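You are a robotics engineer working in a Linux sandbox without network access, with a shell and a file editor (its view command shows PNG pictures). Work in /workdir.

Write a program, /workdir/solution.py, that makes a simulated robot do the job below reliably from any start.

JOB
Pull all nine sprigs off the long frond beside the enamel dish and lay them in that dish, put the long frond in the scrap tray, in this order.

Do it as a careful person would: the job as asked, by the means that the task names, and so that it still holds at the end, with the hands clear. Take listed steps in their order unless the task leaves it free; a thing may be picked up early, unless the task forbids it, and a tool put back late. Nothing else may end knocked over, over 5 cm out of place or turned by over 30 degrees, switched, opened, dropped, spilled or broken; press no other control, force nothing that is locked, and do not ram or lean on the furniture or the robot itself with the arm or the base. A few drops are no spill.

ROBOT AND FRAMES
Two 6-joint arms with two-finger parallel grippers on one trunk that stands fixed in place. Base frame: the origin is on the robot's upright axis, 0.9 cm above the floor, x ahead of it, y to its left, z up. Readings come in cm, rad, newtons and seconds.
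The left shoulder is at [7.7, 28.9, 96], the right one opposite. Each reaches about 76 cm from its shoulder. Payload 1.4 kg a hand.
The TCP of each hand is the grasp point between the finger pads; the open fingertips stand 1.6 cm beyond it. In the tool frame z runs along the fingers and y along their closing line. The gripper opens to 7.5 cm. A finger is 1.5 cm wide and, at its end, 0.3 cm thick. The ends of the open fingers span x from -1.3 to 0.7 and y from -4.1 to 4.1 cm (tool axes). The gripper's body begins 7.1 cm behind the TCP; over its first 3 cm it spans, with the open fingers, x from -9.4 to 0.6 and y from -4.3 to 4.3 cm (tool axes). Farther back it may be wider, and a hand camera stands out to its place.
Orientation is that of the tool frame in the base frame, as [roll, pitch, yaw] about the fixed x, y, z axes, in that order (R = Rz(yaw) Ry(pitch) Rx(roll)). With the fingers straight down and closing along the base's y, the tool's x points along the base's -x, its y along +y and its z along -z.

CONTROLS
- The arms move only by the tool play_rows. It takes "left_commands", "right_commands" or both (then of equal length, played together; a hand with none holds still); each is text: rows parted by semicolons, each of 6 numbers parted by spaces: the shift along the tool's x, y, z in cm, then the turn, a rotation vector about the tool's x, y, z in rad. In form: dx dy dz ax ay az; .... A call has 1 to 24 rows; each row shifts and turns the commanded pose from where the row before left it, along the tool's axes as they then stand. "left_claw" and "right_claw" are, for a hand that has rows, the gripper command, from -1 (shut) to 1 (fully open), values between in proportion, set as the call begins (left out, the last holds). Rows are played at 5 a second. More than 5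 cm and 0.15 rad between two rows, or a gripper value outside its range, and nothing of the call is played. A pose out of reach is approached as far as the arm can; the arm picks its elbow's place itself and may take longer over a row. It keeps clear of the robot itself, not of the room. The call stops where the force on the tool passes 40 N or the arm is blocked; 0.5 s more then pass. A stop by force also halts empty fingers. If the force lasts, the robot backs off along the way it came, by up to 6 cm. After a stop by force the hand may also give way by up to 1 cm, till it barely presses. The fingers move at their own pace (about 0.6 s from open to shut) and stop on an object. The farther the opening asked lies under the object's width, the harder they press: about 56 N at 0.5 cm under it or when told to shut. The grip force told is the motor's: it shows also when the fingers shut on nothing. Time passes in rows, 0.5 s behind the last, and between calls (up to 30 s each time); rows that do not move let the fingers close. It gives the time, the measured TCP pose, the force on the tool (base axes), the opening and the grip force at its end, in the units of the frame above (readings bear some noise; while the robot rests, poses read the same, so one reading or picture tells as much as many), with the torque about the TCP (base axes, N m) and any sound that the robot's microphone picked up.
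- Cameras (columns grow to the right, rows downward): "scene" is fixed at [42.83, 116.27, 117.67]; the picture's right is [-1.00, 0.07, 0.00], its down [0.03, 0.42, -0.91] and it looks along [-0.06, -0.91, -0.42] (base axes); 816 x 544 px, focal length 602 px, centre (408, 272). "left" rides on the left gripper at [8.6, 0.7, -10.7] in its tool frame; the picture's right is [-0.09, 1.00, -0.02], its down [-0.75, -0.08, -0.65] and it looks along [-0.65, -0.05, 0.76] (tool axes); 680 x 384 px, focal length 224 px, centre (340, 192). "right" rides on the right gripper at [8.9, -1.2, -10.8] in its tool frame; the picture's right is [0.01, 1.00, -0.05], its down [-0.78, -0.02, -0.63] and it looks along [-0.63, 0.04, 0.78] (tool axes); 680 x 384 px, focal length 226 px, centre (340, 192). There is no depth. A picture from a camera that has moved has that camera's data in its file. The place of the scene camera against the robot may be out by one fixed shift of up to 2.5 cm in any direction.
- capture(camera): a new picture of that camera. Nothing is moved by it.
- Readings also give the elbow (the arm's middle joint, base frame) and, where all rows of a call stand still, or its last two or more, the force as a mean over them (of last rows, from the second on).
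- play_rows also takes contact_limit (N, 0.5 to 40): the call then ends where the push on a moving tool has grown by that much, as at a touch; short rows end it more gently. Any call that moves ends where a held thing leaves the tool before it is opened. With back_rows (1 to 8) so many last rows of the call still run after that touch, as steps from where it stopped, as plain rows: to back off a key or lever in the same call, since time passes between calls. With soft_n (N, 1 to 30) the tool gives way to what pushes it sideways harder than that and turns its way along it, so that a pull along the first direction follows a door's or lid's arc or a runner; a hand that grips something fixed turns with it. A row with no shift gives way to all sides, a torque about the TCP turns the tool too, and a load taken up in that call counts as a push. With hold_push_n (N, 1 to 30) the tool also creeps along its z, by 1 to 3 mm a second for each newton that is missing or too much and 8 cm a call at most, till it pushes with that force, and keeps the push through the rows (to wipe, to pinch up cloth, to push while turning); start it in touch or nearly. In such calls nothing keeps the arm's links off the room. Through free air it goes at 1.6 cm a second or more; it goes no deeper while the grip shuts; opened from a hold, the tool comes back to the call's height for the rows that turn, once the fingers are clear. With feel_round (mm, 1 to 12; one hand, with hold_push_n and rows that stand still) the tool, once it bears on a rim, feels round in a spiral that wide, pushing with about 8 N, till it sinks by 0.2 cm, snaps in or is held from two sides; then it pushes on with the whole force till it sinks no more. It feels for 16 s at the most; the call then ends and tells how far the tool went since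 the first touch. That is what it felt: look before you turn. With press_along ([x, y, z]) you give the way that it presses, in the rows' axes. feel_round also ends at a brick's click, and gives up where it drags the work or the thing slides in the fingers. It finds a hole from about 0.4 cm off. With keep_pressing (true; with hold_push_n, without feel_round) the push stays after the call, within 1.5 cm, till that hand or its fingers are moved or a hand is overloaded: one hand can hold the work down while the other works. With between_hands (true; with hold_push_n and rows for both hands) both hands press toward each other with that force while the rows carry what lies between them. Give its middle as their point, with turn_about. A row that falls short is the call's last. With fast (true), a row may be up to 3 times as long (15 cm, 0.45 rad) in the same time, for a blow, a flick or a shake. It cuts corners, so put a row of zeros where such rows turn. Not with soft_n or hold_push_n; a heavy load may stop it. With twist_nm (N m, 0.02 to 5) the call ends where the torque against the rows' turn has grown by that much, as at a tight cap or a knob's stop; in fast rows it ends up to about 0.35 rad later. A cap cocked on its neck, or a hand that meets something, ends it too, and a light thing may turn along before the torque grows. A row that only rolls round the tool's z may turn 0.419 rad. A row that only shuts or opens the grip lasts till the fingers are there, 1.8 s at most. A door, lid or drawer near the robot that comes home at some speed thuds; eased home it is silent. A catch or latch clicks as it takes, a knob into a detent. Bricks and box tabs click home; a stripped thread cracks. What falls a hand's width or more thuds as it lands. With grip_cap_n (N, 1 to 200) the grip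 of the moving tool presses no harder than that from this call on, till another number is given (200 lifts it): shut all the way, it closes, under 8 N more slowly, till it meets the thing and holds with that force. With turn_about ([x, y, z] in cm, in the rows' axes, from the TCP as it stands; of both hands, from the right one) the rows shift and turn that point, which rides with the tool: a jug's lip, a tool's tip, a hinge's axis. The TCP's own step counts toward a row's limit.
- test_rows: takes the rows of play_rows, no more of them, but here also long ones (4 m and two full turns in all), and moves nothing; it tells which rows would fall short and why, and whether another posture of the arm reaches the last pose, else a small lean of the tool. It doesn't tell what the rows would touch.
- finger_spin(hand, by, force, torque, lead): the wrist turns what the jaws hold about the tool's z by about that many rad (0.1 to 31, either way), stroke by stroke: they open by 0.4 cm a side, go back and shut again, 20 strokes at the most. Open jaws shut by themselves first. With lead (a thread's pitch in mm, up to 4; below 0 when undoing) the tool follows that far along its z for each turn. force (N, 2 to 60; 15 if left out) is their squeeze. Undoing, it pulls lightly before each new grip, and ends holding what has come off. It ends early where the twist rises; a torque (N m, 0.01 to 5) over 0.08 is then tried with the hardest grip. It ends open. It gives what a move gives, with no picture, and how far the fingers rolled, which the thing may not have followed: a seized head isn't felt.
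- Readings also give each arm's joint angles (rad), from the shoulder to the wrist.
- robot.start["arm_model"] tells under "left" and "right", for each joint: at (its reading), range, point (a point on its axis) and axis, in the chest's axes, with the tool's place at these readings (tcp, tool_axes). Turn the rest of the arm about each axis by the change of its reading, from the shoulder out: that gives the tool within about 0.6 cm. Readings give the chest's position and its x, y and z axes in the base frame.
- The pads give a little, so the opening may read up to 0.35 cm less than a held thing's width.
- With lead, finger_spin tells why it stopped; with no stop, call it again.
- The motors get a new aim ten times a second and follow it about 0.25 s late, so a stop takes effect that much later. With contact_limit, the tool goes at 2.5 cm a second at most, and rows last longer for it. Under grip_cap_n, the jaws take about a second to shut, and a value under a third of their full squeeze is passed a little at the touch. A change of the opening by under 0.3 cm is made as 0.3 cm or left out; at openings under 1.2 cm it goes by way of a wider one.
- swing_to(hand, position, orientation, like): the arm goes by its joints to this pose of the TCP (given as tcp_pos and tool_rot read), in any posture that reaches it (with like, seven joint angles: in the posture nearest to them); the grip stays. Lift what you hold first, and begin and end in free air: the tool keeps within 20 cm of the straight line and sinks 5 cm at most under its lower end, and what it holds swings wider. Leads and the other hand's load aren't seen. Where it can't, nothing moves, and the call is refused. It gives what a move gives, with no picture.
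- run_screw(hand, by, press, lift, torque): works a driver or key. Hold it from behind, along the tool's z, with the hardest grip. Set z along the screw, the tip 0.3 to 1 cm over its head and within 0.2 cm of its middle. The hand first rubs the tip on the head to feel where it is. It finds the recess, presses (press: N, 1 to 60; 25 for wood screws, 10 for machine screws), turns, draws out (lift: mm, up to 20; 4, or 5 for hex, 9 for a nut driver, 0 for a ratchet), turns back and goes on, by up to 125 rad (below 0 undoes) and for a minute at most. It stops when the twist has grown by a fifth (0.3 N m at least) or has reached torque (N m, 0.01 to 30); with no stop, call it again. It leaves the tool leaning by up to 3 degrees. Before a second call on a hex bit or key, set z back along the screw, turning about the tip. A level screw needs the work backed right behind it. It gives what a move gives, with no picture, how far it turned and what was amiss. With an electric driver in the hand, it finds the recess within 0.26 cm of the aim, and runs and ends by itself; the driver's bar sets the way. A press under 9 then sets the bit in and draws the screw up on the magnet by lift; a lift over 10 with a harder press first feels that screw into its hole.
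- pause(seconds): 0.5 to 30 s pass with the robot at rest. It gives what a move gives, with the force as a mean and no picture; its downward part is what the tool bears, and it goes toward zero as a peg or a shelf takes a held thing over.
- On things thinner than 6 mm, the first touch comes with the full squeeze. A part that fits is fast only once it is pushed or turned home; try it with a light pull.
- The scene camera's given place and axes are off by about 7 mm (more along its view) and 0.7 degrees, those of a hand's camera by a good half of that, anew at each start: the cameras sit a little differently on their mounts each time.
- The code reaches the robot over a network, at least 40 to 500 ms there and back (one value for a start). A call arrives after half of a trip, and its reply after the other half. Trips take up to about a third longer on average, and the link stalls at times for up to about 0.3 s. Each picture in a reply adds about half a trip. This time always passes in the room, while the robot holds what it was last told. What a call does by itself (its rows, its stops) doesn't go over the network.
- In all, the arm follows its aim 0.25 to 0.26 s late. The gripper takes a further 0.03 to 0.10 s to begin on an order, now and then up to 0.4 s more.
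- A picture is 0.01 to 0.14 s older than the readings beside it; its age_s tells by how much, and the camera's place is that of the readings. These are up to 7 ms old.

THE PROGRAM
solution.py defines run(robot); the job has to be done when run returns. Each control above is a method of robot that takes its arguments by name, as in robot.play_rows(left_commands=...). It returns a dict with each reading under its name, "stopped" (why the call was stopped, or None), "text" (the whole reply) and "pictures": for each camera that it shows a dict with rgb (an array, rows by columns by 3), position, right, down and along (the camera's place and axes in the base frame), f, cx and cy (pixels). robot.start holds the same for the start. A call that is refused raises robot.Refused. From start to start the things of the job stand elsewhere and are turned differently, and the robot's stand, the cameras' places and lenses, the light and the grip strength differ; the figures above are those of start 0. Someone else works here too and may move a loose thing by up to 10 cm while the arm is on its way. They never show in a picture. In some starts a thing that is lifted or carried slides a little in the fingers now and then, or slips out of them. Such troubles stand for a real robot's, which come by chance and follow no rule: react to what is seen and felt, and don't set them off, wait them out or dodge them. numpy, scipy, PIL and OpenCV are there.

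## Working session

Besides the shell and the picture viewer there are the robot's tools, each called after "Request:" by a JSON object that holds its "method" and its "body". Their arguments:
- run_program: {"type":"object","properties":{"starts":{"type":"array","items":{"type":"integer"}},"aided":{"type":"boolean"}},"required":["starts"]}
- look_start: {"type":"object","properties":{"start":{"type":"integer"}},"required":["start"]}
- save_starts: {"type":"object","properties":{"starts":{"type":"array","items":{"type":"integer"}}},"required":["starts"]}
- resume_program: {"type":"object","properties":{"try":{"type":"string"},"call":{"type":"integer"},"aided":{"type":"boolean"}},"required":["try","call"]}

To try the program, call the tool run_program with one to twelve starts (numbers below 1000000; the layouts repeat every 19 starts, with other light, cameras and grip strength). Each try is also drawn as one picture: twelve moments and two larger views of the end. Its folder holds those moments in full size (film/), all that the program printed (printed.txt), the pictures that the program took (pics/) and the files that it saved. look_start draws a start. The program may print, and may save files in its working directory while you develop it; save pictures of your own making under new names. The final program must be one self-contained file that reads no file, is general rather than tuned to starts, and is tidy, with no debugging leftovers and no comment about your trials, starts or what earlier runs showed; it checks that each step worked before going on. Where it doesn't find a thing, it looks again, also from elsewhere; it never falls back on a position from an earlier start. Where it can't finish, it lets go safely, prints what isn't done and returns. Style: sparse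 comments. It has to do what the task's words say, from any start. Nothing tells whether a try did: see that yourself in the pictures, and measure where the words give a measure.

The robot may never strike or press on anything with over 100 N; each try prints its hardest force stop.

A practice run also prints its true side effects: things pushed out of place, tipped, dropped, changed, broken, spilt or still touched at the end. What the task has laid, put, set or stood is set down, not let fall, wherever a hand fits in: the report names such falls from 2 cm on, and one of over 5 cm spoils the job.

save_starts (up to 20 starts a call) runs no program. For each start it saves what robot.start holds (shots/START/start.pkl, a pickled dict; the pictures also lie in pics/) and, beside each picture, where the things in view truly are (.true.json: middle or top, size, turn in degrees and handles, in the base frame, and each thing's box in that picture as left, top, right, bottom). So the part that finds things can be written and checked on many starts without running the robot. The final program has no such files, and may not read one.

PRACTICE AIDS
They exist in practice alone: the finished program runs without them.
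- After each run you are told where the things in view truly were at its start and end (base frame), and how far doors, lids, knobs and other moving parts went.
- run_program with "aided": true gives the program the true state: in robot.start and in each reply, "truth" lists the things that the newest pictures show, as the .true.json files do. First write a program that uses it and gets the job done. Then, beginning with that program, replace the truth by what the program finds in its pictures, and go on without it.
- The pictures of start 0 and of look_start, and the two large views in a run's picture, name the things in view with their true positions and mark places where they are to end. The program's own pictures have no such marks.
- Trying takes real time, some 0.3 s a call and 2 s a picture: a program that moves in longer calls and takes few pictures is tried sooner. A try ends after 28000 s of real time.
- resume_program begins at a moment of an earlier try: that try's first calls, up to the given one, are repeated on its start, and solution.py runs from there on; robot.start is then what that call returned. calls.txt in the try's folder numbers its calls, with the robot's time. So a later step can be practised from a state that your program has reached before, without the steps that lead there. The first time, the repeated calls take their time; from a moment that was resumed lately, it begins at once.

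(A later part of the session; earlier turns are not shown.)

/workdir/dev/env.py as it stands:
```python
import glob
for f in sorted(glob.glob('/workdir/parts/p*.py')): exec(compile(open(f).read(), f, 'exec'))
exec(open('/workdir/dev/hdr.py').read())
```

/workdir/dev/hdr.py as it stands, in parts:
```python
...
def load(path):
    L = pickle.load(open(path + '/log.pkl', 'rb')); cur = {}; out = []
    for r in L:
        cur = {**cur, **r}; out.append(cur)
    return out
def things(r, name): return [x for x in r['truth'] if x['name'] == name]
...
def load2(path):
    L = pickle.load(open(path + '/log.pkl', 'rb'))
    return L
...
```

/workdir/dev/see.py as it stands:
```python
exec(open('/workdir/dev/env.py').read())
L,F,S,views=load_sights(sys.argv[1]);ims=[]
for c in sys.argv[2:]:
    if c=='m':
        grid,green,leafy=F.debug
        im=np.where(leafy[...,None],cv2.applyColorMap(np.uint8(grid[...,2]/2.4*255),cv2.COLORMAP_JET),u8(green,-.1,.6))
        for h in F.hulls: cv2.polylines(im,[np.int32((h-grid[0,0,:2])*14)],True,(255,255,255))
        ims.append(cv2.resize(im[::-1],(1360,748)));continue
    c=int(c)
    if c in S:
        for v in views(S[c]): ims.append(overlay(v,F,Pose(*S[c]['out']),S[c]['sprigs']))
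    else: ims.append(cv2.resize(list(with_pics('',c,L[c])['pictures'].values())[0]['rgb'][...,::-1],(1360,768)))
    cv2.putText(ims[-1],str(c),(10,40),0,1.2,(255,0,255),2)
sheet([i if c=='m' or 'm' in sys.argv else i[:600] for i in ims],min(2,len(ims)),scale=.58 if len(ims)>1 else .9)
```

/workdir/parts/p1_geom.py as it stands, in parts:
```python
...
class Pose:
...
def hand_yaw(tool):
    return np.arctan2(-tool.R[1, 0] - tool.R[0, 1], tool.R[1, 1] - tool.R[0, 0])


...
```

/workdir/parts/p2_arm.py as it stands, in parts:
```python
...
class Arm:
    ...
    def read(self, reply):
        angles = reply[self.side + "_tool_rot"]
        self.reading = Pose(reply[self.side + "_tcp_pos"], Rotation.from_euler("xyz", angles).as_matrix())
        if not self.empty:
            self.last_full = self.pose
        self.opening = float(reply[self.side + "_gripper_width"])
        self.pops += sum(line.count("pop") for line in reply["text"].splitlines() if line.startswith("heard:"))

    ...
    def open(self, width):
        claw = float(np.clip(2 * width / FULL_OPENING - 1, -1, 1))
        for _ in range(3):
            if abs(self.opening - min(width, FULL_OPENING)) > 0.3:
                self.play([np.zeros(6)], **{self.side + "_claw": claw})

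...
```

View /workdir/runs/015_start76/film.png

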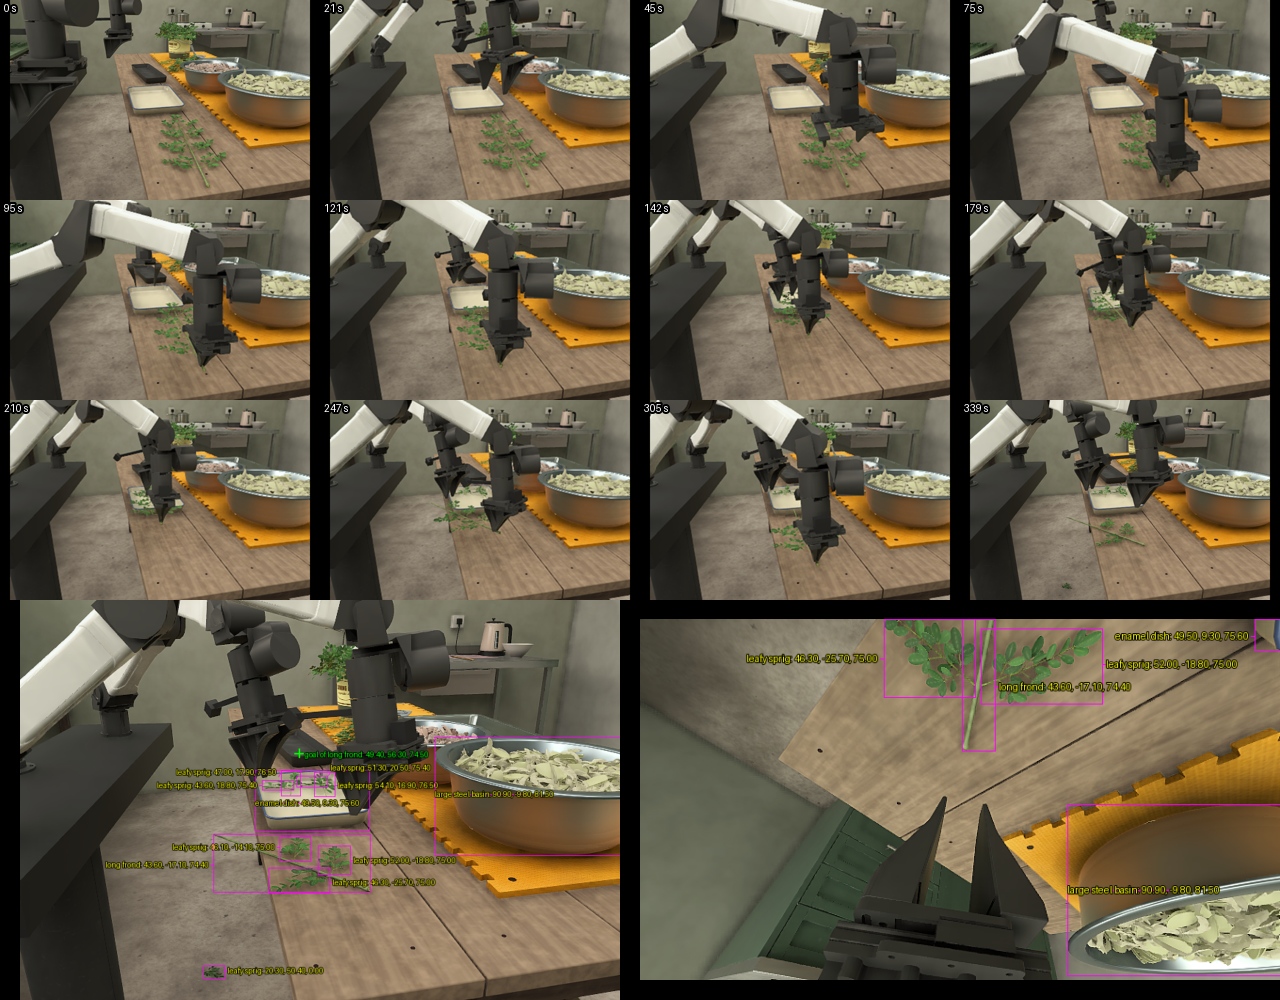

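```bash
cd /workdir; grep leafiness runs/015_start76/notes.txt | head -8; python3 dev/see.py runs/015_start76 57 90 173 178
```

```text
[57 89s]    leafiness [0.08 0.35 0.3  0.38 0.03 0.56 0.29 0.34 0.34]
[90 130s]    leafiness [0.13 0.54 0.33 0.5  0.44 0.63 0.29 0.41 0.  ]
[119 166s]    leafiness [0.13 0.52 0.39 0.51 0.41 0.64 0.35 0.   0.  ]
[145 202s]    leafiness [0.19 0.53 0.37 0.5  0.39 0.63 0.   0.   0.  ]
[173 240s]    leafiness [0.21 0.53 0.41 0.49 0.39 0.   0.   0.   0.  ]
[183 256s]    leafiness [0.15 0.54 0.37 0.43 0.32 0.   0.   0.   0.  ]
[191 268s]    leafiness [0.1  0.54 0.39 0.42 0.33 0.   0.   0.   0.  ]
[200 281s]    leafiness [0.1  0.52 0.37 0.43 0.32 0.   0.   0.   0.  ]
```

View /workdir/v/a.png

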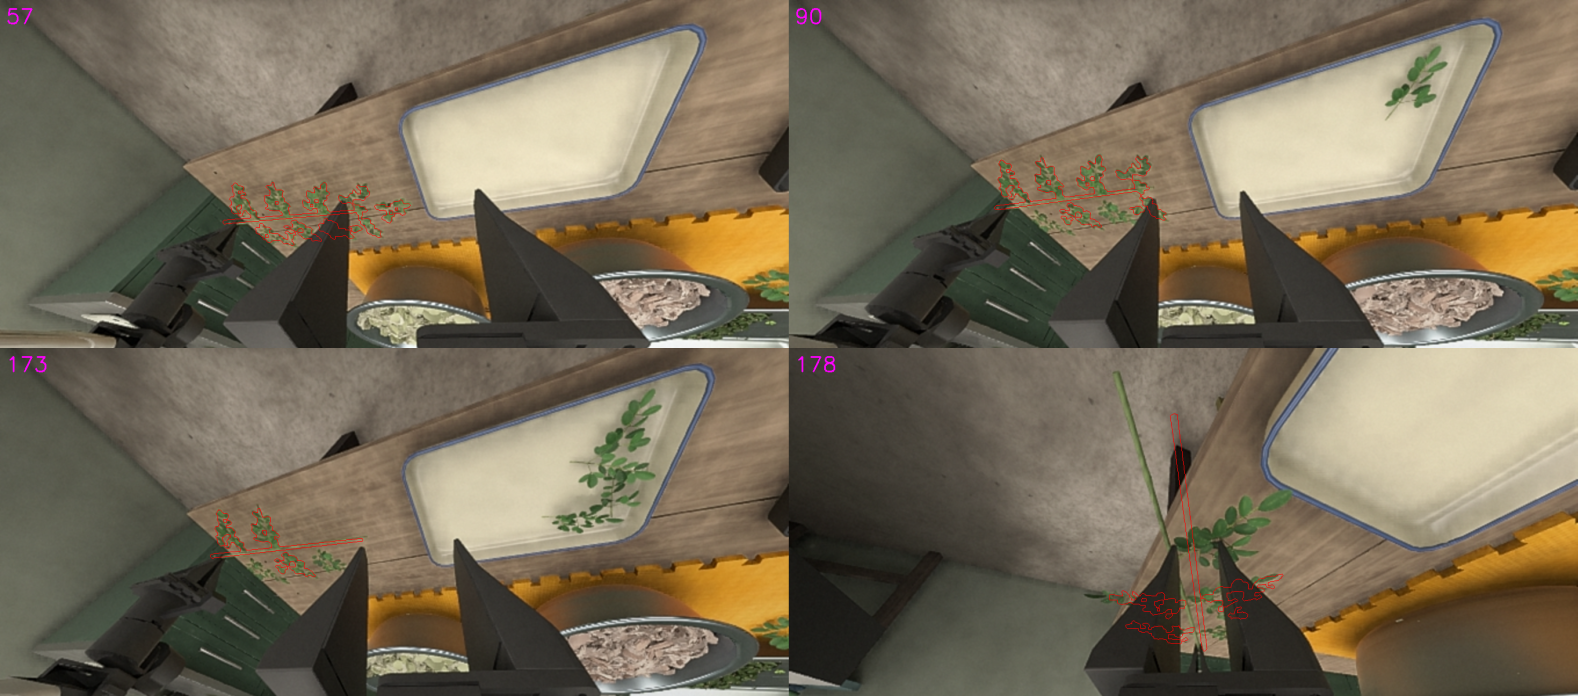

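```bash
cd /workdir; grep -e HEARD -e FORCE -e SETBACK -e ATTACHED -e width -e release -e SHORT -e leafiness runs/015_start70/notes.txt | cut -c1-170 | head -70
```

```text
[51 81s]    width 0.51
[58 92s]    leafiness [0.54 0.7  0.6  0.71 0.65 0.77 0.59 0.6  0.71]
[80 119s]      HEARD play_rows heard: pop
[80 119s]    width 3.74 3.74
[88 128s]    release [ 0.01 -0.06 -0.08] 3.74
[92 134s]    leafiness [0.5  0.72 0.58 0.67 0.62 0.74 0.59 0.58 0.  ]
[113 154s] SETBACK the left hand didn't come into line
[117 163s]    leafiness [0.49 0.72 0.6  0.67 0.63 0.74 0.58 0.57 0.  ]
[127 180s]      HEARD play_rows heard: pop
[128 182s] SETBACK the fingers shut on no sprig
[134 190s]    leafiness [0.53 0.73 0.59 0.67 0.64 0.75 0.61 0.01 0.  ]
[152 215s]      HEARD play_rows heard: pop, thud
[152 215s] SETBACK the left arm stopped: stopped in row 4 (left hand): the held thing left the tool; the commanded pose is now the measured one
[159 225s] SETBACK a sprig slipped out of the hand
[163 230s]    leafiness [0.52 0.77 0.57 0.64 0.61 0.75 0.   0.01 0.  ]
[178 253s]      HEARD play_rows heard: pop
[179 254s]    width 4.1 4.1
[188 268s]    release [-0.04  0.01  0.  ] 4.1
[192 274s]    leafiness [0.54 0.72 0.6  0.67 0.63 0.   0.   0.   0.  ]
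[208 297s]      FORCE left 3.98 7.9
[211 301s]      SHORT left [-0.76 -1.09 -0.8 ] 0.69
[212 302s]      SHORT left [-1.05 -1.83 -1.02] 0.65
[212 302s]    width 3.9 3.94
[213 304s]      HEARD play_rows heard: pop
[213 304s] SETBACK the right arm stopped: stopped in row 5 (left hand): the held thing left the tool; the commanded pose is now the measured one
[223 316s] SETBACK a sprig slipped out of the hand
[227 323s]    leafiness [0.63 0.76 0.59 0.65 0.   0.   0.   0.   0.  ]
[244 348s]      HEARD play_rows heard: pop
[245 349s]    width 3.86 3.86
[253 362s]    release [-0.29 -0.15  0.15] 3.86
[257 368s]    leafiness [0.58 0.74 0.59 0.   0.   0.   0.   0.01 0.  ]
[277 396s]      HEARD play_rows heard: pop
[278 397s]    width 4.6 4.13
[287 409s]    release [-0.31 -0.19 -0.01] 4.13
[291 414s]    leafiness [0.61 0.78 0.   0.   0.   0.   0.   0.   0.  ]
[310 439s]      FORCE left 4.25 6.6
[312 441s]      HEARD play_rows heard: pop
[313 442s]    width 4.17 4.17
[321 455s]      FORCE left 3.86 8.2
[322 456s]    release [-0.17 -0.14  0.03] 3.78
[326 462s]    leafiness [0.52 0.03 0.   0.   0.   0.   0.   0.01 0.  ]
[341 488s]    width 0.51
[359 509s]    width 0.51
[367 520s] SETBACK the frond isn't where it was expected
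[369 523s]    leafiness [0.5  0.02 0.   0.   0.   0.   0.   0.   0.  ]
[387 550s]      HEARD play_rows heard: pop
[388 552s]    width 4.45 4.45
[398 568s]    release [-0.17 -0.09  0.2 ] 4.45
[402 573s]    leafiness [0.   0.01 0.   0.   0.   0.   0.   0.   0.  ]
[429 606s]    width 0.51
[457 651s]    leafiness [0. 0. 0. 0. 0. 0. 0. 0. 0.]
```

```bash
cd /workdir; grep -e HEARD -e FORCE -e SETBACK -e ATTACHED -e width -e release -e SHORT  runs/015_start64/notes.txt | cut -c1-170 | head -64
```

```text
[52 86s]    width 0.5
[72 118s]      HEARD play_rows heard: pop
[72 118s]    width 3.86 3.72
[79 127s]    release [ 0.08 -0.05  0.2 ] 3.72
[96 152s]      SHORT left [ 0.83 -1.6  -0.15] 0.87
[96 152s]    width 4.07 4.09
[97 154s]      HEARD play_rows heard: pop
[103 162s]    release [ 0.03  0.02 -0.05] 4.2
[120 189s]      FORCE left 3.04 18.1
[121 191s]      HEARD play_rows heard: pop, thud
[121 191s] SETBACK the left arm stopped: stopped in row 4 (left hand): the held thing left the tool; the commanded pose is now the measured one
[121 191s] SETBACK a sprig slipped out of the hand
[140 221s]      HEARD play_rows heard: pop
[140 221s]    width 4.14 4.14
[147 232s]    release [-0.05  0.04 -0.05] 4.14
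[165 259s]      FORCE left 3.78 16.6
[166 261s]      FORCE left 3.25 17.4
[167 262s]      FORCE left 3.32 7.3
[168 264s]      FORCE left 3.34 6.3
[169 265s]      FORCE left 3.38 6.3
[169 265s]      SHORT left [-0.5  -1.25 -0.8 ] 0.73
[170 266s]      FORCE left 3.42 6.6
[170 266s]      SHORT left [-0.79 -1.94 -0.98] 0.69
[170 266s]    width 3.32 3.42
[171 270s]      HEARD play_rows heard: pop
[178 277s]    release [ 0.    0.02 -0.13] 3.4
[196 305s]      HEARD play_rows heard: pop
[197 306s]    width 4.18 4.16
[203 318s]    release [0.03 0.17 0.25] 4.16
[222 347s]      HEARD play_rows heard: pop
[223 348s]    width 4.62 4.6
[228 358s]    release [0.04 0.   0.21] 4.6
[244 384s]    width 0.5
[261 405s]    width 0.48
[281 439s]      HEARD play_rows heard: pop
[282 440s]    width 4.75 4.72
[287 449s]    release [0.12 0.04 0.12] 4.72
[309 481s]      HEARD play_rows heard: pop
[309 481s]      FORCE left 4.41 15.6
[310 483s]      FORCE left 3.8 20.3
[310 483s]    width 4.66 3.8
[311 487s]      FORCE left 3.8 7.4
[312 489s]      FORCE left 3.8 7.4
[313 490s]      FORCE left 3.8 7.1
[315 492s]      FORCE left 3.8 7.4
[316 493s]      FORCE left 3.8 7.4
[317 494s]      FORCE left 3.8 7.9
[317 494s]    release [ 0.05 -0.02  0.16] 3.8
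[343 537s]    width 0.5
[347 543s]      SHORT right [ 7.78 10.97 -7.59] 0.23
[352 554s]      SHORT right [  9.95 -37.81  -5.9 ] 0.34
[354 555s]      SHORT right [ -1.21 -19.47  -4.38] 0.11
[356 558s]      SHORT right [-22.12  -7.3   -5.34] 0.15
[358 560s]      SHORT right [-16.46   3.1   -3.72] 0.23
[361 563s]      SHORT left [0.53 0.56 1.18] 0.73
[362 564s]      SHORT left [1.09 1.29 1.27] 0.79
[363 565s]      SHORT left [1.06 1.32 1.47] 0.79
[364 566s]      SHORT left [1.09 1.3  1.69] 0.79
[365 567s]      SHORT left [0.7  1.07 0.42] 0.78
[412 624s]    width 0.53
[417 630s]      SHORT right [-16.46   3.11  -3.72] 0.23
[423 638s]      SHORT left [0.57 0.9  1.3 ] 0.78
[424 639s]      SHORT left [1.23 1.91 1.42] 0.86
[425 640s]      SHORT left [1.29 1.83 1.62] 0.86
```

```bash
cd /workdir; cat > dev/t16.py <<'E'
exec(open('/workdir/dev/env.py').read())
for run in sys.argv[1:]:
    L=load2(run); print(run)
    i=0
    while i<len(L):
        c=L[i].get('call',('',{}))[1]
        if c.get('grip_cap_n',99)<6 and 'left_claw' in c:
            j=i-1
            while 'left_gripper_width' not in L[j]: j-=1
            s=f"{i} cap{c['grip_cap_n']} w0 {L[j]['left_gripper_width']}:"
            t0=L[i]['t']
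            while i<len(L):
                r=L[i]; c=r['call'][1]
                if c.get('left_claw',-1)>-1: break
                if 'left_gripper_width' in r: s+=f" {'G' if 'left_claw' in c else ''}{r['left_gripper_width']}/{r['left_gripper_force']}"+('P' if 'pop' in r['text'] else '')
                i+=1
            print(s[:210])
        i+=1
    print('full force', max(r.get('right_gripper_force',0) for r in L))
E
python3 dev/t16.py runs/015_start64 runs/015_start68 runs/015_start70 runs/015_start76
```

```text
runs/015_start64
69 cap2.5 w0 6.91: G3.86/2.6 G3.86/2.4 3.86/3.0 3.72/2.8P 3.72/3.1 3.72/2.6 3.72/3.4 3.72/3.1 3.72/3.5 3.72/3.8
92 cap2.5 w0 6.03: G4.07/3.7 G4.07/4.0 4.05/3.1 4.07/4.8 4.09/5.3 4.2/3.8P 4.2/4.0 4.2/4.2 4.2/3.5 4.2/3.8 4.2/3.8
118 cap2.5 w0 5.9: G3.42/1.6 G3.42/1.5 3.04/18.1 0.0/23.6P
137 cap2.5 w0 6.89: G4.16/2.2 G4.14/1.9 4.14/1.9 4.14/2.0P 4.14/1.9 4.14/1.2 4.14/1.6 4.14/1.8 4.14/2.1 4.14/2.1
165 cap2.5 w0 6.53: G3.78/16.6 G3.25/17.4 G3.32/7.3 3.34/6.3 3.38/6.3 3.42/6.6 3.4/4.9P 3.4/5.6 3.4/5.1 3.4/5.3 3.4/5.0 3.4/4.9 3.4/4.5
194 cap2.5 w0 6.91: G4.18/2.4 G4.18/2.4 4.16/1.5P 4.16/2.2 4.16/2.2 4.16/2.3 4.16/2.0 4.18/2.3 4.16/2.0
220 cap2.5 w0 6.87: G4.62/1.5 G4.62/1.6 4.6/2.0P 4.6/1.1 4.6/1.8 4.6/1.1 4.6/1.5 4.6/2.2
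279 cap2.5 w0 7.48: G4.72/2.1 G4.75/2.3 4.72/1.9P 4.72/1.9 4.72/1.5 4.72/1.6 4.72/1.9 4.72/1.5
307 cap2.5 w0 7.33: G4.64/2.1 G4.66/1.3 4.41/15.6P 3.8/20.3 3.8/7.4 3.8/7.4 3.8/7.1 3.8/7.4 3.8/7.4 3.8/7.9
full force 60.8
runs/015_start68
68 cap2.5 w0 6.6: G3.89/2.8 G3.86/1.9 3.86/2.2 3.73/2.7P 3.73/3.0 3.73/3.4 3.73/3.4 3.73/3.0 3.73/3.0 3.73/3.5
93 cap2.5 w0 6.44: G4.39/5.2 G4.32/2.1 4.32/1.3P 4.32/2.0 4.32/1.6 4.32/1.2 4.32/1.7 4.32/1.9 4.32/1.5 4.32/1.7
118 cap2.5 w0 6.01: G3.27/13.3 G3.17/4.5 3.17/4.2P 3.17/4.5 3.17/4.6 3.17/4.5 3.17/4.0 3.17/3.9 3.14/4.3 3.14/3.9
145 cap2.5 w0 6.86: G4.49/2.6 G3.99/0.5 G3.93/4.7 3.96/3.6P 3.96/4.2 3.96/4.0 3.96/3.6 3.96/3.9 3.96/4.1 3.96/3.7
172 cap2.5 w0 6.37: G4.06/14.4 G3.86/5.5 G3.86/5.1 3.86/5.3P 3.86/5.5 3.86/5.9 3.73/3.1 3.73/2.9 3.73/2.5 3.73/2.1
240 cap2.5 w0 6.83: G4.03/3.9 G4.03/3.3 4.03/2.2P 4.03/2.9 4.03/2.8 4.03/2.3 4.03/3.1 4.03/3.0 4.03/2.8 4.03/3.2 4.03/2.5
268 cap2.5 w0 6.83: G4.59/3.5 G4.55/1.5 4.55/1.5P 4.55/1.6 4.55/2.0 4.55/1.8 4.55/1.8 4.55/2.3 4.55/1.9 4.55/1.6 4.55/1.9
296 cap2.5 w0 7.26: G4.55/2.7 G4.52/1.2 4.52/1.6P 4.52/2.0 4.52/1.6 4.52/1.9 4.03/5.1 4.03/4.9 4.03/5.4 4.03/5.4 4.03/5.4
325 cap2.5 w0 7.49: G5.12/4.7 G5.05/1.6 4.03/0.0P 2.51/0.0 0.0/27.4 0.0/27.1 0.0/27.4 0.0/27.5 0.0/26.9
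full force 52.9
runs/015_start70
77 cap2.5 w0 6.51: G3.78/4.4 G3.74/3.2 3.74/3.4 3.74/2.2P 3.74/3.1 3.74/3.2 3.74/2.4 3.74/2.2 3.74/2.3 3.74/2.6 3.74/2.5
127 cap2.5 w0 6.67: G0.0/45.8P G0.0/46.2
149 cap2.5 w0 6.08: G3.24/5.0 G3.2/3.6 3.2/3.5 2.15/0.1P 0.0/46.1 0.0/45.7 0.0/45.5 0.0/46.0 0.0/45.7 0.0/46.3
176 cap2.5 w0 6.86: G4.1/2.3 G4.1/2.8 4.1/1.6P 4.1/1.8 4.1/1.5 4.1/2.1 4.1/1.9 4.1/1.5 4.1/1.6 4.1/1.9 4.1/1.9 4.1/2.2
208 cap2.5 w0 6.4: G3.98/7.9 G3.9/4.2 3.9/3.9 3.9/3.8 3.94/3.7 2.34/0.1P 0.0/0.0 0.0/0.0 0.0/0.0 0.0/0.0 0.0/0.0 0.0/0.0 0.0/0.0 0.0/0.1 0.0/0.2
242 cap2.5 w0 6.94: G3.9/5.8 G3.86/4.5 3.86/3.7P 3.86/3.5 3.86/4.4 3.86/3.7 3.86/4.1 3.86/3.8 3.86/3.7 3.86/4.1 3.86/4.2
275 cap2.5 w0 6.79: G4.6/1.8 G4.6/1.5 4.13/6.0P 4.13/5.4 4.13/5.1 4.13/5.4 4.13/4.8 4.13/5.2 4.13/5.7 4.13/5.5 4.13/5.2 4.13/4.8
310 cap2.5 w0 7.22: G4.25/6.6 G4.17/2.4 4.17/1.5P 4.17/1.2 4.17/1.9 4.17/1.7 4.17/1.5 4.17/1.6 4.17/1.9 4.17/1.6 3.86/8.2 3.78/5.5
385 cap2.5 w0 7.29: G4.45/2.5 G4.45/2.5 4.45/2.1P 4.45/2.3 4.45/2.1 4.45/2.6 4.45/2.5 4.45/2.1 4.45/1.9 4.45/1.9 4.45/2.2 4.45/1.6 4.45/2.1
full force 60.8
runs/015_start76
77 cap2.5 w0 6.7: G3.88/2.7 G3.86/2.7 3.86/2.6 3.86/2.4P 3.86/2.1 3.86/2.0 3.86/2.3 3.86/2.0 3.86/2.0
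103 cap2.5 w0 6.77: G4.33/3.0 G4.32/1.8 4.32/1.8P 4.32/1.3 4.32/1.6 4.32/1.8 4.32/1.4 4.32/2.3 4.32/1.3 4.32/1.3 4.32/1.9 4.32/2.3
130 cap2.5 w0 6.9: G3.89/3.0 G3.88/1.9 3.88/2.2 3.49/5.2P 3.5/5.6 3.5/5.7 3.5/5.4 3.5/5.7 3.5/4.9 3.47/4.2 3.47/3.9
158 cap2.5 w0 6.95: G4.15/3.7 G4.11/2.8 4.1/1.3P 4.11/1.6 4.11/1.8 4.11/1.9 4.11/2.2 4.11/1.8 4.11/2.1 4.1/0.8 3.66/3.9
full force 57.1
```

```bash
cd /workdir; cat > dev/t17.py <<'E'
exec(open('/workdir/dev/env.py').read())
L=load2(sys.argv[1])
for c in map(int,sys.argv[2:]):
    print()
    base=None
    for i in range(c-2,c+7):
        r=L[i]
        if 'left_tcp_pos' not in r: continue
        p=np.array(r['left_tcp_pos']);q=np.array(r['right_tcp_pos'])
        f=things(r,'long frond')[0]; S=things(r,'leafy sprig')
        if base is None:
            s=min(S,key=lambda s:np.linalg.norm(s['centre']-p)); key=s['size']; base=(p,q,np.array(f['centre']),np.array(s['centre'])); print('sprig',s['size'],'rel tcp',s['centre']-p,'hand yaw',round(np.degrees(hand_yaw(Pose(p,Rotation.from_euler('xyz',r['left_tool_rot']).as_matrix())))))
        s=min(S,key=lambda s:np.linalg.norm(np.array(s['size'])-key))
        print(i,'L',p-base[0],np.array(r['left_contact_force']),'R',q-base[1],np.array(r['right_contact_force']),'stem',f['centre']-base[2],f['yaw'],f['tilt'],'spr',s['centre']-base[3],s['yaw'],s['tilt'],r['left_gripper_width'],'P'*('pop' in r['text']))
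        if 'pop' in r['text']: break
E
python3 dev/t17.py runs/015_start70 127 149 208 176; python3 dev/t17.py runs/015_start64 92 118 165 307; python3 dev/t17.py runs/015_start68 325
```

```text
sprig [5.6, 5.4, 1.8] rel tcp [ 0.37  0.21 -0.38] hand yaw -64
125 L [0. 0. 0.] [ 1.9 -1.4  1.1] R [0. 0. 0.] [-0.1  0.   0. ] stem [0. 0. 0.] 84.0 1 spr [0. 0. 0.] 84.0 1 6.67 
127 L [-0.04  0.15 -0.27] [0.4 0.4 0.3] R [-0.03 -0.04 -0.04] [ 0.8 -0.8 -1. ] stem [-0.1 -0.1 -0.1] 84.0 0 spr [ 0.2  0.5 -4.2] 76.0 0 0.0 P

sprig [4.4, 6.5, 1.8] rel tcp [-0.31 -0.45 -0.43] hand yaw 45
147 L [0. 0. 0.] [-1.8  1.   0.1] R [0. 0. 0.] [0.8 0.1 0.4] stem [0. 0. 0.] 102.0 1 spr [0. 0. 0.] 102.0 1 6.08 
149 L [-0.08 -0.2   0.03] [ 1.6 -1.1 -0.4] R [0.01 0.02 0.02] [ 0.4 -0.2 -0.4] stem [0.1 0.  0. ] 102.0 1 spr [0.1 0.  0. ] 102.0 1 3.24 
150 L [-0.03 -0.06  0.01] [ 0.1 -0.1  0.5] R [0.01 0.02 0.02] [0.  0.1 0.4] stem [0.1 0.  0. ] 102.0 1 spr [0.1 0.  0. ] 102.0 1 3.2 
151 L [0.03 0.36 1.06] [ 0.1  0.4 -0.7] R [0.07 0.3  0.29] [ 0.3 -0.8 -0.1] stem [0.1 0.3 0.7] 102.0 1 spr [0.1 0.3 1. ] 102.0 1 3.2 
152 L [0.69 2.47 2.7 ] [ 1.7 -0.3 -1.3] R [0.05 0.37 0.3 ] [ 0.2 -0.7 -1.1] stem [0.1 0.4 0.7] 102.0 1 spr [-1.3  2.2 -2.9] 26.0 90 2.15 P

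sprig [5.4, 6.6, 1.8] rel tcp [ 0.07  0.49 -0.48] hand yaw 37
206 L [0. 0. 0.] [-0.5 -0.1  0.9] R [0. 0. 0.] [-1.3  0.8  0.4] stem [0. 0. 0.] 101.0 1 spr [0. 0. 0.] 101.0 1 6.4 
208 L [-0.04  0.06 -0.23] [ 1.  -1.8  0.3] R [0. 0. 0.] [-0.4  1.3 -0.1] stem [ 0.   0.  -0.1] 101.0 1 spr [0. 0. 0.] 102.0 1 3.98 
209 L [-0.09 -0.04 -0.28] [-0.4  0.3  0.3] R [0. 0. 0.] [-0.7 -0.6 -0.6] stem [ 0.   0.  -0.1] 101.0 1 spr [0. 0. 0.] 102.0 1 3.9 
210 L [-0.13  0.34  0.56] [ 0.8 -1.1  0.4] R [-0.04  0.23  0.24] [-1.3 -0.3  0.5] stem [-0.1  0.3  0.5] 102.0 2 spr [-0.1  0.2  0.7] 102.0 2 3.9 
211 L [0.05 1.45 2.17] [-0.6 -3.9 -1.5] R [0.04 0.85 0.78] [-0.6  3.5  0.8] stem [-0.1  1.2  1.7] 101.0 4 spr [0.  1.1 2.2] 101.0 4 3.9 
212 L [0.25 2.13 3.47] [-0.4 -3.6 -2. ] R [0.12 1.38 1.18] [0.  2.8 1. ] stem [0.  1.8 2.7] 101.0 6 spr [0.1 1.7 3.5] 101.0 6 3.94 
213 L [0.98 3.7  4.39] [ 2.1 -0.8 -0.1] R [ -0.51 -10.56  -0.03] [0.  0.4 0.3] stem [  0.  -10.3  -0.1] 100.0 1 spr [ 1.3 -2.7 -3.1] 132.0 22 2.34 P

sprig [5.7, 6.4, 1.8] rel tcp [-0.3   0.83 -0.3 ] hand yaw -14
174 L [0. 0. 0.] [-0.2  0.   0.6] R [0. 0. 0.] [-0.1 -0.3  0.3] stem [0. 0. 0.] 95.0 1 spr [0. 0. 0.] 95.0 1 6.86 
176 L [-0.09  0.01 -0.19] [ 0.5 -1.   0.2] R [0.01 0.01 0.  ] [-0.6 -0.3 -0.5] stem [0. 0. 0.] 95.0 1 spr [0.  0.1 0. ] 95.0 1 4.1 
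177 L [-0.09  0.01 -0.19] [ 0.8 -0.9 -0.3] R [0.01 0.01 0.  ] [0.5 0.4 0.2] stem [0. 0. 0.] 95.0 1 spr [0.  0.1 0. ] 95.0 1 4.1 
178 L [-0.24  0.36  0.86] [ 0.4 -1.2 -0.5] R [-0.04  0.23  0.24] [0.3 0.4 0. ] stem [-0.1  0.3  0.6] 95.0 2 spr [-0.2  0.4  1. ] 95.0 1 4.1 P

sprig [5.6, 5.4, 1.8] rel tcp [ 0.15  1.15 -0.27] hand yaw -18
90 L [0. 0. 0.] [-1.5  0.2 -0.5] R [0. 0. 0.] [-0.2 -0.4 -0.1] stem [0. 0. 0.] 95.0 0 spr [0. 0. 0.] 95.0 0 6.03 
92 L [ 0.03  0.04 -0.03] [ 0.4 -0.7 -0.1] R [ 0.   -0.01 -0.01] [ 0.1  0.2 -0.4] stem [ 0.   0.  -0.1] 95.0 0 spr [ 0.   0.  -0.1] 95.0 0 4.07 
93 L [ 0.03  0.04 -0.03] [-0.1 -1.3  0.9] R [ 0.   -0.01 -0.01] [-0.1  0.7 -0.5] stem [ 0.   0.  -0.1] 95.0 0 spr [ 0.   0.  -0.1] 95.0 0 4.07 
94 L [-0.01  0.34  1.05] [ 0.5  0.  -0.8] R [-0.05  0.24  0.27] [-0.2 -1.3 -0.4] stem [0.  0.3 0.6] 95.0 2 spr [0.  0.3 0.9] 95.0 1 4.05 
95 L [-0.79  1.55  2.99] [ 1.7 -2.5 -2.2] R [-0.4   1.17  0.76] [-1.1  1.3  0.7] stem [-0.7  1.4  1.8] 95.0 4 spr [-0.8  1.4  2.8] 95.0 4 4.07 
96 L [-1.18  2.24  4.5 ] [ 1.5 -4.4 -3.2] R [-0.6   1.7   1.15] [-0.4  3.7  1.6] stem [-0.9  2.1  2.7] 96.0 6 spr [-1.1  2.   4.2] 95.0 6 4.09 
97 L [-2.12  3.4   4.66] [-1.6  0.7 -1. ] R [  0.19 -16.22   0.14] [-1.8  0.4  0.3] stem [  0.5 -15.9  -0.1] 94.0 1 spr [-2.1  3.3  4.9] 95.0 19 4.2 P

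sprig [4.4, 6.5, 1.8] rel tcp [-0.55 -0.44 -0.18] hand yaw 48
116 L [0. 0. 0.] [0.4 0.3 0.1] R [0. 0. 0.] [0.8 0.3 0.1] stem [0. 0. 0.] 101.0 1 spr [0. 0. 0.] 101.0 1 5.9 
118 L [-0.02 -0.05 -0.12] [-1.3  0.3 -0.4] R [0.   0.01 0.  ] [ 0.1 -0.4 -0.2] stem [0.  0.1 0. ] 101.0 0 spr [0. 0. 0.] 101.0 1 3.42 
119 L [-0.02 -0.05 -0.11] [ 0.   0.  -0.5] R [0.   0.01 0.  ] [ 0.5  0.6 -0.1] stem [0.  0.1 0. ] 101.0 0 spr [0. 0. 0.] 101.0 1 3.42 
120 L [0.23 0.25 0.97] [ 1.1 -1.8 -0.9] R [0.07 0.26 0.28] [0.2 0.2 0.1] stem [0.1 0.4 0.6] 101.0 1 spr [0.2 0.3 0.9] 101.0 1 3.04 
121 L [0.67 2.58 2.66] [ 0.3 -0.3  1.5] R [0.05 0.29 0.21] [ 0.   0.5 -0.7] stem [0.  0.4 0.5] 101.0 1 spr [-0.7  0.1 -3.9] 114.0 0 0.0 P

sprig [5.4, 6.6, 1.8] rel tcp [-0.51  0.2  -0.32] hand yaw 46
163 L [0. 0. 0.] [-0.4  0.8  0.8] R [0. 0. 0.] [-0.8 -0.2 -0.3] stem [0. 0. 0.] 107.0 0 spr [0. 0. 0.] 107.0 0 6.53 
165 L [-0.09  0.14 -0.22] [-1.9  1.  -0.2] R [ 0.02 -0.02  0.  ] [-0.3 -0.5  1.1] stem [0.1 0.  0. ] 107.0 0 spr [0. 0. 0.] 107.0 0 3.78 
166 L [-0.08  0.18 -0.24] [-2.1  0.9 -0.8] R [ 0.02 -0.01  0.  ] [-0.3  0.7  0. ] stem [0.1 0.  0.1] 107.0 0 spr [0. 0. 0.] 107.0 0 3.25 
167 L [-0.09  0.11 -0.23] [0.2 0.9 0.6] R [ 0.02 -0.02  0.  ] [-0.8  0.6  0.6] stem [0.1 0.  0.1] 107.0 0 spr [0. 0. 0.] 107.0 0 3.32 
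168 L [-0.03  0.48  0.57] [ 0.2  0.4 -1. ] R [0.   0.18 0.24] [-1.4 -0.8  0.5] stem [0.1 0.2 0.6] 107.0 1 spr [0.  0.2 0.7] 107.0 1 3.34 
169 L [-0.07  1.51  2.18] [ 0.5 -2.8 -1.2] R [-0.09  0.89  0.75] [-1.1  1.5  0.2] stem [0.  1.1 1.8] 107.0 4 spr [-0.1  1.   2.3] 107.0 3 3.38 
170 L [-0.07  2.3   3.5 ] [ 0.6 -4.4 -1.2] R [-0.13  1.5   1.14] [-1.3  4.5  1.7] stem [-0.1  1.8  2.8] 107.0 6 spr [-0.1  1.7  3.5] 107.0 5 3.42 
171 L [0.38 3.77 3.44] [ 0.5  0.1 -0.7] R [ -0.12 -29.74  -0.43] [-0.9  1.1  0.9] stem [  3.2 -28.8  -0.1] 95.0 1 spr [0.3 3.3 3.5] 108.0 7 3.4 P

sprig [6.1, 8.1, 1.8] rel tcp [ 0.62  0.92 -0.37] hand yaw 38
305 L [0. 0. 0.] [ 1.5 -0.4  0.1] R [0. 0. 0.] [-1.5 -0.1  0.4] stem [0. 0. 0.] 100.0 1 spr [0. 0. 0.] 100.0 1 7.33 
307 L [-0.02 -0.15 -0.13] [ 0.6 -0.7  1.4] R [-0.1   0.05 -0.03] [-0.7  1.  -1.7] stem [-0.3  0.1 -0.1] 101.0 1 spr [-0.2  0.1  0. ] 101.0 2 4.64 
308 L [-0.02 -0.15 -0.13] [ 0.2 -2.   1.2] R [-0.1   0.05 -0.03] [-0.2  0.1 -1.3] stem [-0.3  0.1 -0.1] 101.0 1 spr [-0.2  0.1  0. ] 101.0 2 4.66 
309 L [-0.25  0.53  0.73] [ 0.2 -0.4  0. ] R [-0.2   0.15  0.16] [-0.5  0.4  0.6] stem [-0.4  0.3  0.3] 101.0 1 spr [-0.6  0.7  0.7] 106.0 2 4.41 P

sprig [6.1, 8.1, 1.8] rel tcp [ 0.69  0.87 -0.12] hand yaw 16
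323 L [0. 0. 0.] [-3.1  0.5  0.3] R [0. 0. 0.] [-0.8  0.6 -0.1] stem [0. 0. 0.] 106.0 1 spr [0. 0. 0.] 106.0 1 7.49 
325 L [ 0.07  0.05 -0.02] [-0.1  0.3  1.2] R [ 0.03 -0.02 -0.05] [-1.3  0.1 -0.4] stem [ 0.   0.  -0.1] 106.0 1 spr [ 0.   0.  -0.1] 106.0 1 5.12 
326 L [0.09 0.07 0.  ] [ 0.5 -0.5  0.2] R [ 0.03 -0.02 -0.05] [-0.9 -0.2 -0.2] stem [ 0.   0.  -0.1] 106.0 1 spr [ 0.   0.  -0.1] 106.0 1 5.05 
327 L [0.   0.58 0.94] [-2.6 -1.  -0.5] R [-0.05  0.06  0.14] [-0.7 -0.7  0.3] stem [-0.1  0.1  0.3] 106.0 1 spr [ 0.5  0.5 -2.7] 84.0 42 4.03 P
```

```bash
cd /workdir; cat dev/build.py; head -c 2500 dev/e7.py; ls runs | tr '\n' ' '; for r in runs/00[4-9]*; do echo == $r; head -c 600 $r/printed.txt; done 2>/dev/null | head -70
```

```text
import sys, glob, re
mode = sys.argv[1] if len(sys.argv) > 1 else 'dev'
src = "".join(open(f).read().rstrip('\n') + "\n\n\n" for f in sorted(glob.glob('/workdir/parts/p*.py'))).rstrip('\n') + "\n"
if mode == 'final':
    src = "".join(l for l in src.splitlines(True) if not l.rstrip().endswith('#dbg'))
else:
    for f in sys.argv[2:]: src += "\n" + open(f).read()
    src += open('/workdir/dev/wrap.py').read()
compile(src, 'solution.py', 'exec')
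open('/workdir/solution.py', 'w').write(src)
print(len(src.splitlines()), 'lines')
def run(robot):
    R = Arm(robot, 'right')
    f = TRUTH['long frond']; a = np.radians(f['yaw']); P = Pose.level(np.array(f['centre']) - 16.5*heading(a) - .3*UP, a)
    caps = {40.5: 7, 44.0: 10, 43.8: 14, 47.1: 19, 38.1: 28, 45.4: 56}
    cap = caps[min(caps, key=lambda k: abs(k - f['centre'][0]))]
    def step(**kw):
        r = robot.play_rows(right_commands='0 0 0 0 0 0;0 0 0 0 0 0', **kw); R.read(r)
        return (round(r['t'], 1), r['right_gripper_width'], r['right_gripper_force'])
    tool = P @ hand_at([36.6, 0.2, 0.3], 0, 0.25)
    R.move(tool.shifted(5*UP)); R.settle(tool.shifted(4*UP), tries=2)
    slow = {7: 1, 10: 1.5, 14: 2, 19: 1, 28: 3, 56: 1}[cap]
    R.settle(tool, tries=2)
    o = [step()]
    for k in range(12):
        o.append(step(right_claw=-1, grip_cap_n=slow))
        if k and abs(o[-1][1] - o[-2][1]) < .05: break
    note('slow', slow, o)
    note('cap', cap, [step(right_claw=-1, grip_cap_n=c) for c in (min(cap, 5), cap*.75, cap, cap)])
    R.open(7.5); R.shift(5*UP)
002_start6 003_start7 005_start7 006_start7 007_start11 007_start13 007_start4 007_start5 007_start6 008_start1 008_start10 008_start14 008_start15 008_start16 008_start17 008_start2 008_start3 008_start8 008_start9 009_start0 009_start11 009_start13 009_start18 009_start4 010_start7 011_start7 012_start7 013_start1 013_start10 013_start16 013_start2 013_start3 013_start9 014_start45 014_start49 014_start51 014_start57 015_start64 015_start68 015_start70 015_start76 == runs/005_start7
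 right t 42.1 cmd [ 44.  -22.   81.5] err [ 0.29 -0.19  0.52] rot [ 0.1 -0.2  0.4] F [-1.0, -1.1, 0.2] w 0.48 18.7 None [] 
   TRUTH [('sprig', [45.8, 5.8, 81.0], 94.0, 1), ('sprig', [39.3, 5.9, 81.0], 94.0, 1), ('sprig', [41.7, 11.1, 80.9], 94.0, 1), ('frond', [43.3, -9.0, 80.5], 94.0, 1)]
 left t 45.4 cmd [41.94 10.45 88.5 ] err [0.01 0.2  0.04] rot [ 0.2 -0.2  0.3] F [-2.1, 0.4, -0.7] w 4.9 0.1 None [] 
 left t 47.7 cmd [41.94 10.45 81.5 ] err [0.1  0.07 0.43] rot [-0.1 -0.7  0.4] F [-0.3, -0.7, 0.7] w 4.9 0.1 None [] 
close left t 52.7 cmd [41.94 10.45 81.5 ] err [-0.13  0.13  0.07] rot [-== runs/006_start7
   MOVED 0 []
down 33 6 right t 6.5 cmd [42.08 -1.38 77.1 ] err [0.11 0.13 0.39] rot [ 0.3  0.1 -0.3] F [0.2, -0.5, 0.7] w 7.5 0.0  []
close right t 11.9 cmd [42.08 -1.38 77.1 ] err [0.25 0.21 0.39] rot [ 0.2 -0.5 -0. ] F [-0.4, 0.9, 0.2] w 2.24 3.6  []
   MOVED 10 [((5.6, 5.4), [40.7, -9.2, 76.5], 96.0, 0), ((6.6, 4.5), [42.9, -3.9, 76.5], 96.0, 0), ((33.0, 0.6), [45.3, -23.9, 75.9], 96.0, 0)]
   MOVED 0 []
down 33 5 right t 18.6 cmd [43.05 -2.52 77.1 ] err [-0.09  0.06  0.4 ] rot [ 0.5  0.4 -0.1] F [-0.7, 0.5, 4.5] w 7.48 0.0  []
close right t 23.9 cmd [43.05 -2.52 77.1 ] err [0.31 0.18 0.34== runs/007_start11
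== runs/007_start13
== runs/007_start4
butt unreachable
== runs/007_start5
== runs/007_start6
butt unreachable
== runs/008_start1
== runs/008_start10
== runs/008_start14
== runs/008_start15
== runs/008_start16
== runs/008_start17
== runs/008_start2
== runs/008_start3
== runs/008_start8
== runs/008_start9
== runs/009_start0
== runs/009_start11
== runs/009_start13
== runs/009_start18
== runs/009_start4
```

```bash
cd /workdir; python3 dev/see.py runs/015_start64 m
```

```text
(no output)
```

View /workdir/v/a.png

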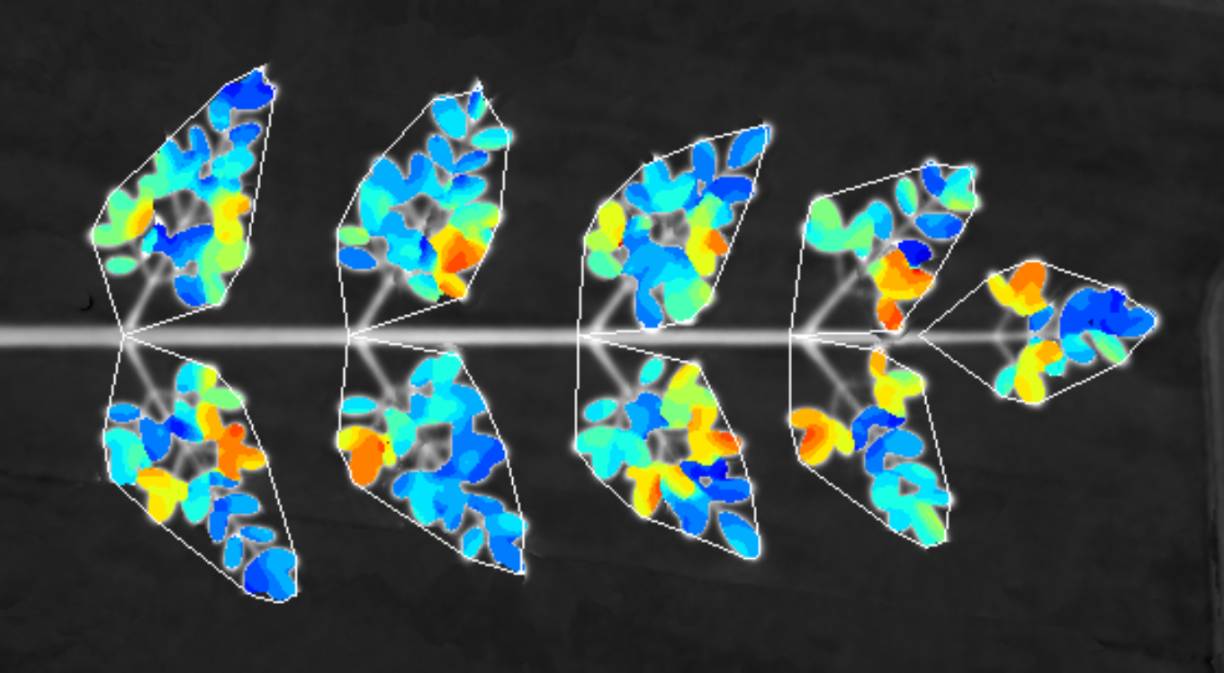

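```bash
cd /workdir; for r in runs/008* runs/009*; do grep -h -e slow -e ' cap' $r/notes.txt 2>/dev/null | cut -c1-330; done | head -30; grep -E "^(down|close)" runs/006_start7/printed.txt | sed -E 's/err.*\] w/ w/' | cut -c1-80 | paste - - | head -24
```

```text
down 33 6 right t 6.5 cmd [42.08 -1.38 77.1 ]  w 7.5 0.0  []	close right t 11.9 cmd [42.08 -1.38 77.1 ]  w 2.24 3.6  []
down 33 5 right t 18.6 cmd [43.05 -2.52 77.1 ]  w 7.48 0.0  []	close right t 23.9 cmd [43.05 -2.52 77.1 ]  w 2.84 3.2  []
down 33 4 right t 30.6 cmd [43.73 -4.13 77.1 ]  w 7.5 0.1  []	close right t 34.7 cmd [43.73 -4.13 77.1 ]  w 3.68 5.9  []
down 33 3 right t 41.2 cmd [44.22 -5.11 77.1 ]  w 7.48 0.0  []	close right t 45.6 cmd [44.22 -5.11 77.1 ]  w 3.92 3.2  []
down 33 2 right t 52.1 cmd [44.45 -6.21 77.1 ]  w 7.5 0.1  ['heard: pop']	close right t 58.7 cmd [44.45 -6.21 77.1 ]  w 0.0 1.5  []
down 33 1 right t 66.2 cmd [44.46 -7.07 77.1 ]  w 2.72 0.2  ['heard: pop']	close right t 69.7 cmd [44.46 -7.07 77.1 ]  w 0.0 1.7  ['heard: snap']
down 31 0 right t 76.8 cmd [45.83 -9.87 77.1 ]  w 1.6 0.0  ['heard: pop']	close right t 79.5 cmd [45.83 -9.87 77.1 ]  w 0.0 45.0  ['heard: snap']
```

```bash
cd /workdir; for r in runs/008* runs/009*; do cat $r/printed.txt $r/notes.txt 2>/dev/null | grep -h -e slow -e 'cap' | cut -c1-260; done | head -24; sed -n 160,168p runs/015_start64/calls.txt | cut -c1-160; python3 - <<'E'
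exec(open('/workdir/dev/env.py').read())
L=load2('runs/015_start64')
for t in L[164]['truth']: print(t)
print(L[165]['text'][:1500])
E
```

```text
160 251.3 s play_rows
161 252.2 s play_rows
162 253.5 s play_rows
163 254.4 s play_rows
164 254.6 s capture
165 258.9 s play_rows
166 260.6 s play_rows
167 261.7 s play_rows
168 263.5 s play_rows
{'name': 'enamel dish', 'centre': [45.2, 17.3, 77.1], 'size': [29.0, 20.0, 3.0], 'yaw': 102.0, 'tilt': 0, 'foot_top_z': [75.6, 78.6]}
{'name': 'leafy sprig', 'centre': [50.2, -0.2, 81.1], 'size': [6.1, 8.1, 1.8], 'yaw': 107.0, 'tilt': 0, 'foot_top_z': [80.2, 82.1]}
{'name': 'leafy sprig', 'centre': [41.8, -3.2, 81.1], 'size': [5.5, 8.4, 1.8], 'yaw': 107.0, 'tilt': 0, 'foot_top_z': [80.2, 82.1]}
{'name': 'leafy sprig', 'centre': [47.5, 6.9, 81.2], 'size': [5.6, 7.2, 1.8], 'yaw': 107.0, 'tilt': 0, 'foot_top_z': [80.2, 82.1]}
{'name': 'leafy sprig', 'centre': [39.7, 4.2, 81.2], 'size': [5.1, 8.1, 1.8], 'yaw': 107.0, 'tilt': 0, 'foot_top_z': [80.2, 82.1]}
{'name': 'leafy sprig', 'centre': [45.0, 14.2, 81.2], 'size': [5.4, 6.6, 1.8], 'yaw': 107.0, 'tilt': 0, 'foot_top_z': [80.3, 82.1]}
{'name': 'leafy sprig', 'centre': [44.0, 25.5, 77.1], 'size': [5.7, 6.4, 1.8], 'yaw': 53.0, 'tilt': 6, 'foot_top_z': [75.8, 78.5]}
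{'name': 'leafy sprig', 'centre': [46.3, 7.5, 76.9], 'size': [4.4, 6.5, 1.8], 'yaw': 114.0, 'tilt': 0, 'foot_top_z': [76.0, 77.8]}
{'name': 'leafy sprig', 'centre': [48.0, 28.2, 76.9], 'size': [5.6, 5.4, 1.8], 'yaw': 14.0, 'tilt': 0, 'foot_top_z': [76.0, 77.8]}
{'name': 'leafy sprig', 'centre': [38.7, 25.8, 76.9], 'size': [6.6, 4.5, 1.8], 'yaw': 156.0, 'tilt': 0, 'foot_top_z': [76.0, 77.8]}
{'name': 'long frond', 'centre': [43.8, 5.6, 80.5], 'size': [33.0, 0.6, 0.6], 'yaw': 107.0, 'tilt': 0, 'foot_top_z': [80.2, 80.9]}
{'name': 'scrap tray', 'top': [40.7, 60.4, 76.0], 'size': [36.6, 10.6], 'yaw': 90.0}
{'name': 'steel bowl', 'centre': [74.1, 32.3, 82.2], 'size': [31.6, 31.1, 11.1], 'yaw': 117.0, 'tilt': 0, 'foot_top_z': [76.6, 87.7]}
{'name': 'large steel basin', 'centre': [82.0, -6.3, 83.0], 'size': [38.8, 38.2, 12.8], 'yaw': 145.0, 'tilt': 0, 'foot_top_z': [76.6, 89.4]}
t: 258.9
left_tcp_pos: [45.42, 14.14, 81.3]
left_tool_rot: [-3.101, 0.262, -2.332]
left_contact_force: [-1.9, 1.0, -0.2]
left_mean force: [-0.21, -0.18, 0.24]
left_torque: [0.06, -0.03, -0.12]
left_gripper_width: 3.78
left_gripper_force: 16.6
left_joint angles: [0.377, 0.66, 0.0, 1.606, 0.738, 1.798, 1.168]
left_elbow: [22.91, 23.3, 116.9]
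right_tcp_pos: [48.24, -9.29, 82.0]
right_tool_rot: [3.119, -0.578, 1.897]
right_contact_force: [-0.3, -0.5, 1.1]
right_mean force: [-0.85, -0.02, -0.09]
right_torque: [0.04, 0.03, -0.07]
right_gripper_width: 0.42
right_gripper_force: 60.1
right_joint angles: [0.183, 0.984, 0.0, 1.222, 1.004, 0.997, 1.412]
right_elbow: [29.61, -25.59, 110.59]
left joints allow a turn about the tool's z of: [3.316, -0.873]
chest position: [-0.0, 0.01, 96.01]
chest axes: [[1.0, 0.0, 0.0], [0.0, 1.0, 0.0], [0.0, 0.0, 1.0]]
```

```bash
cd /workdir; ls runs/009_start0; for r in runs/009_start* runs/008_start{1,10,14}; do echo $r; python3 - $r <<'E'
import pickle,sys,os
p=sys.argv[1]+'/log.pkl'
if os.path.exists(p):
    L=pickle.load(open(p,'rb'))
    print(' '.join(f"[{r['call'][1].get('grip_cap_n')}]{r['t']:.1f}:{r['right_gripper_width']}/{r['right_gripper_force']}" for r in L if 'call' in r and 'grip_cap_n' in r['call'][1])[:420])
E
done; grep -l slow runs/*/notes.txt runs/*/printed.txt
```

```text
calls.txt
film
film.png
log.pkl
notes.txt
pics
printed.txt
solution.py
runs/009_start0

runs/009_start11

runs/009_start13

runs/009_start18

runs/009_start4

runs/008_start1

runs/008_start10

runs/008_start14

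runs/013_start1/notes.txt
runs/013_start10/notes.txt
runs/013_start16/notes.txt
runs/013_start2/notes.txt
runs/013_start3/notes.txt
runs/013_start9/notes.txt
```

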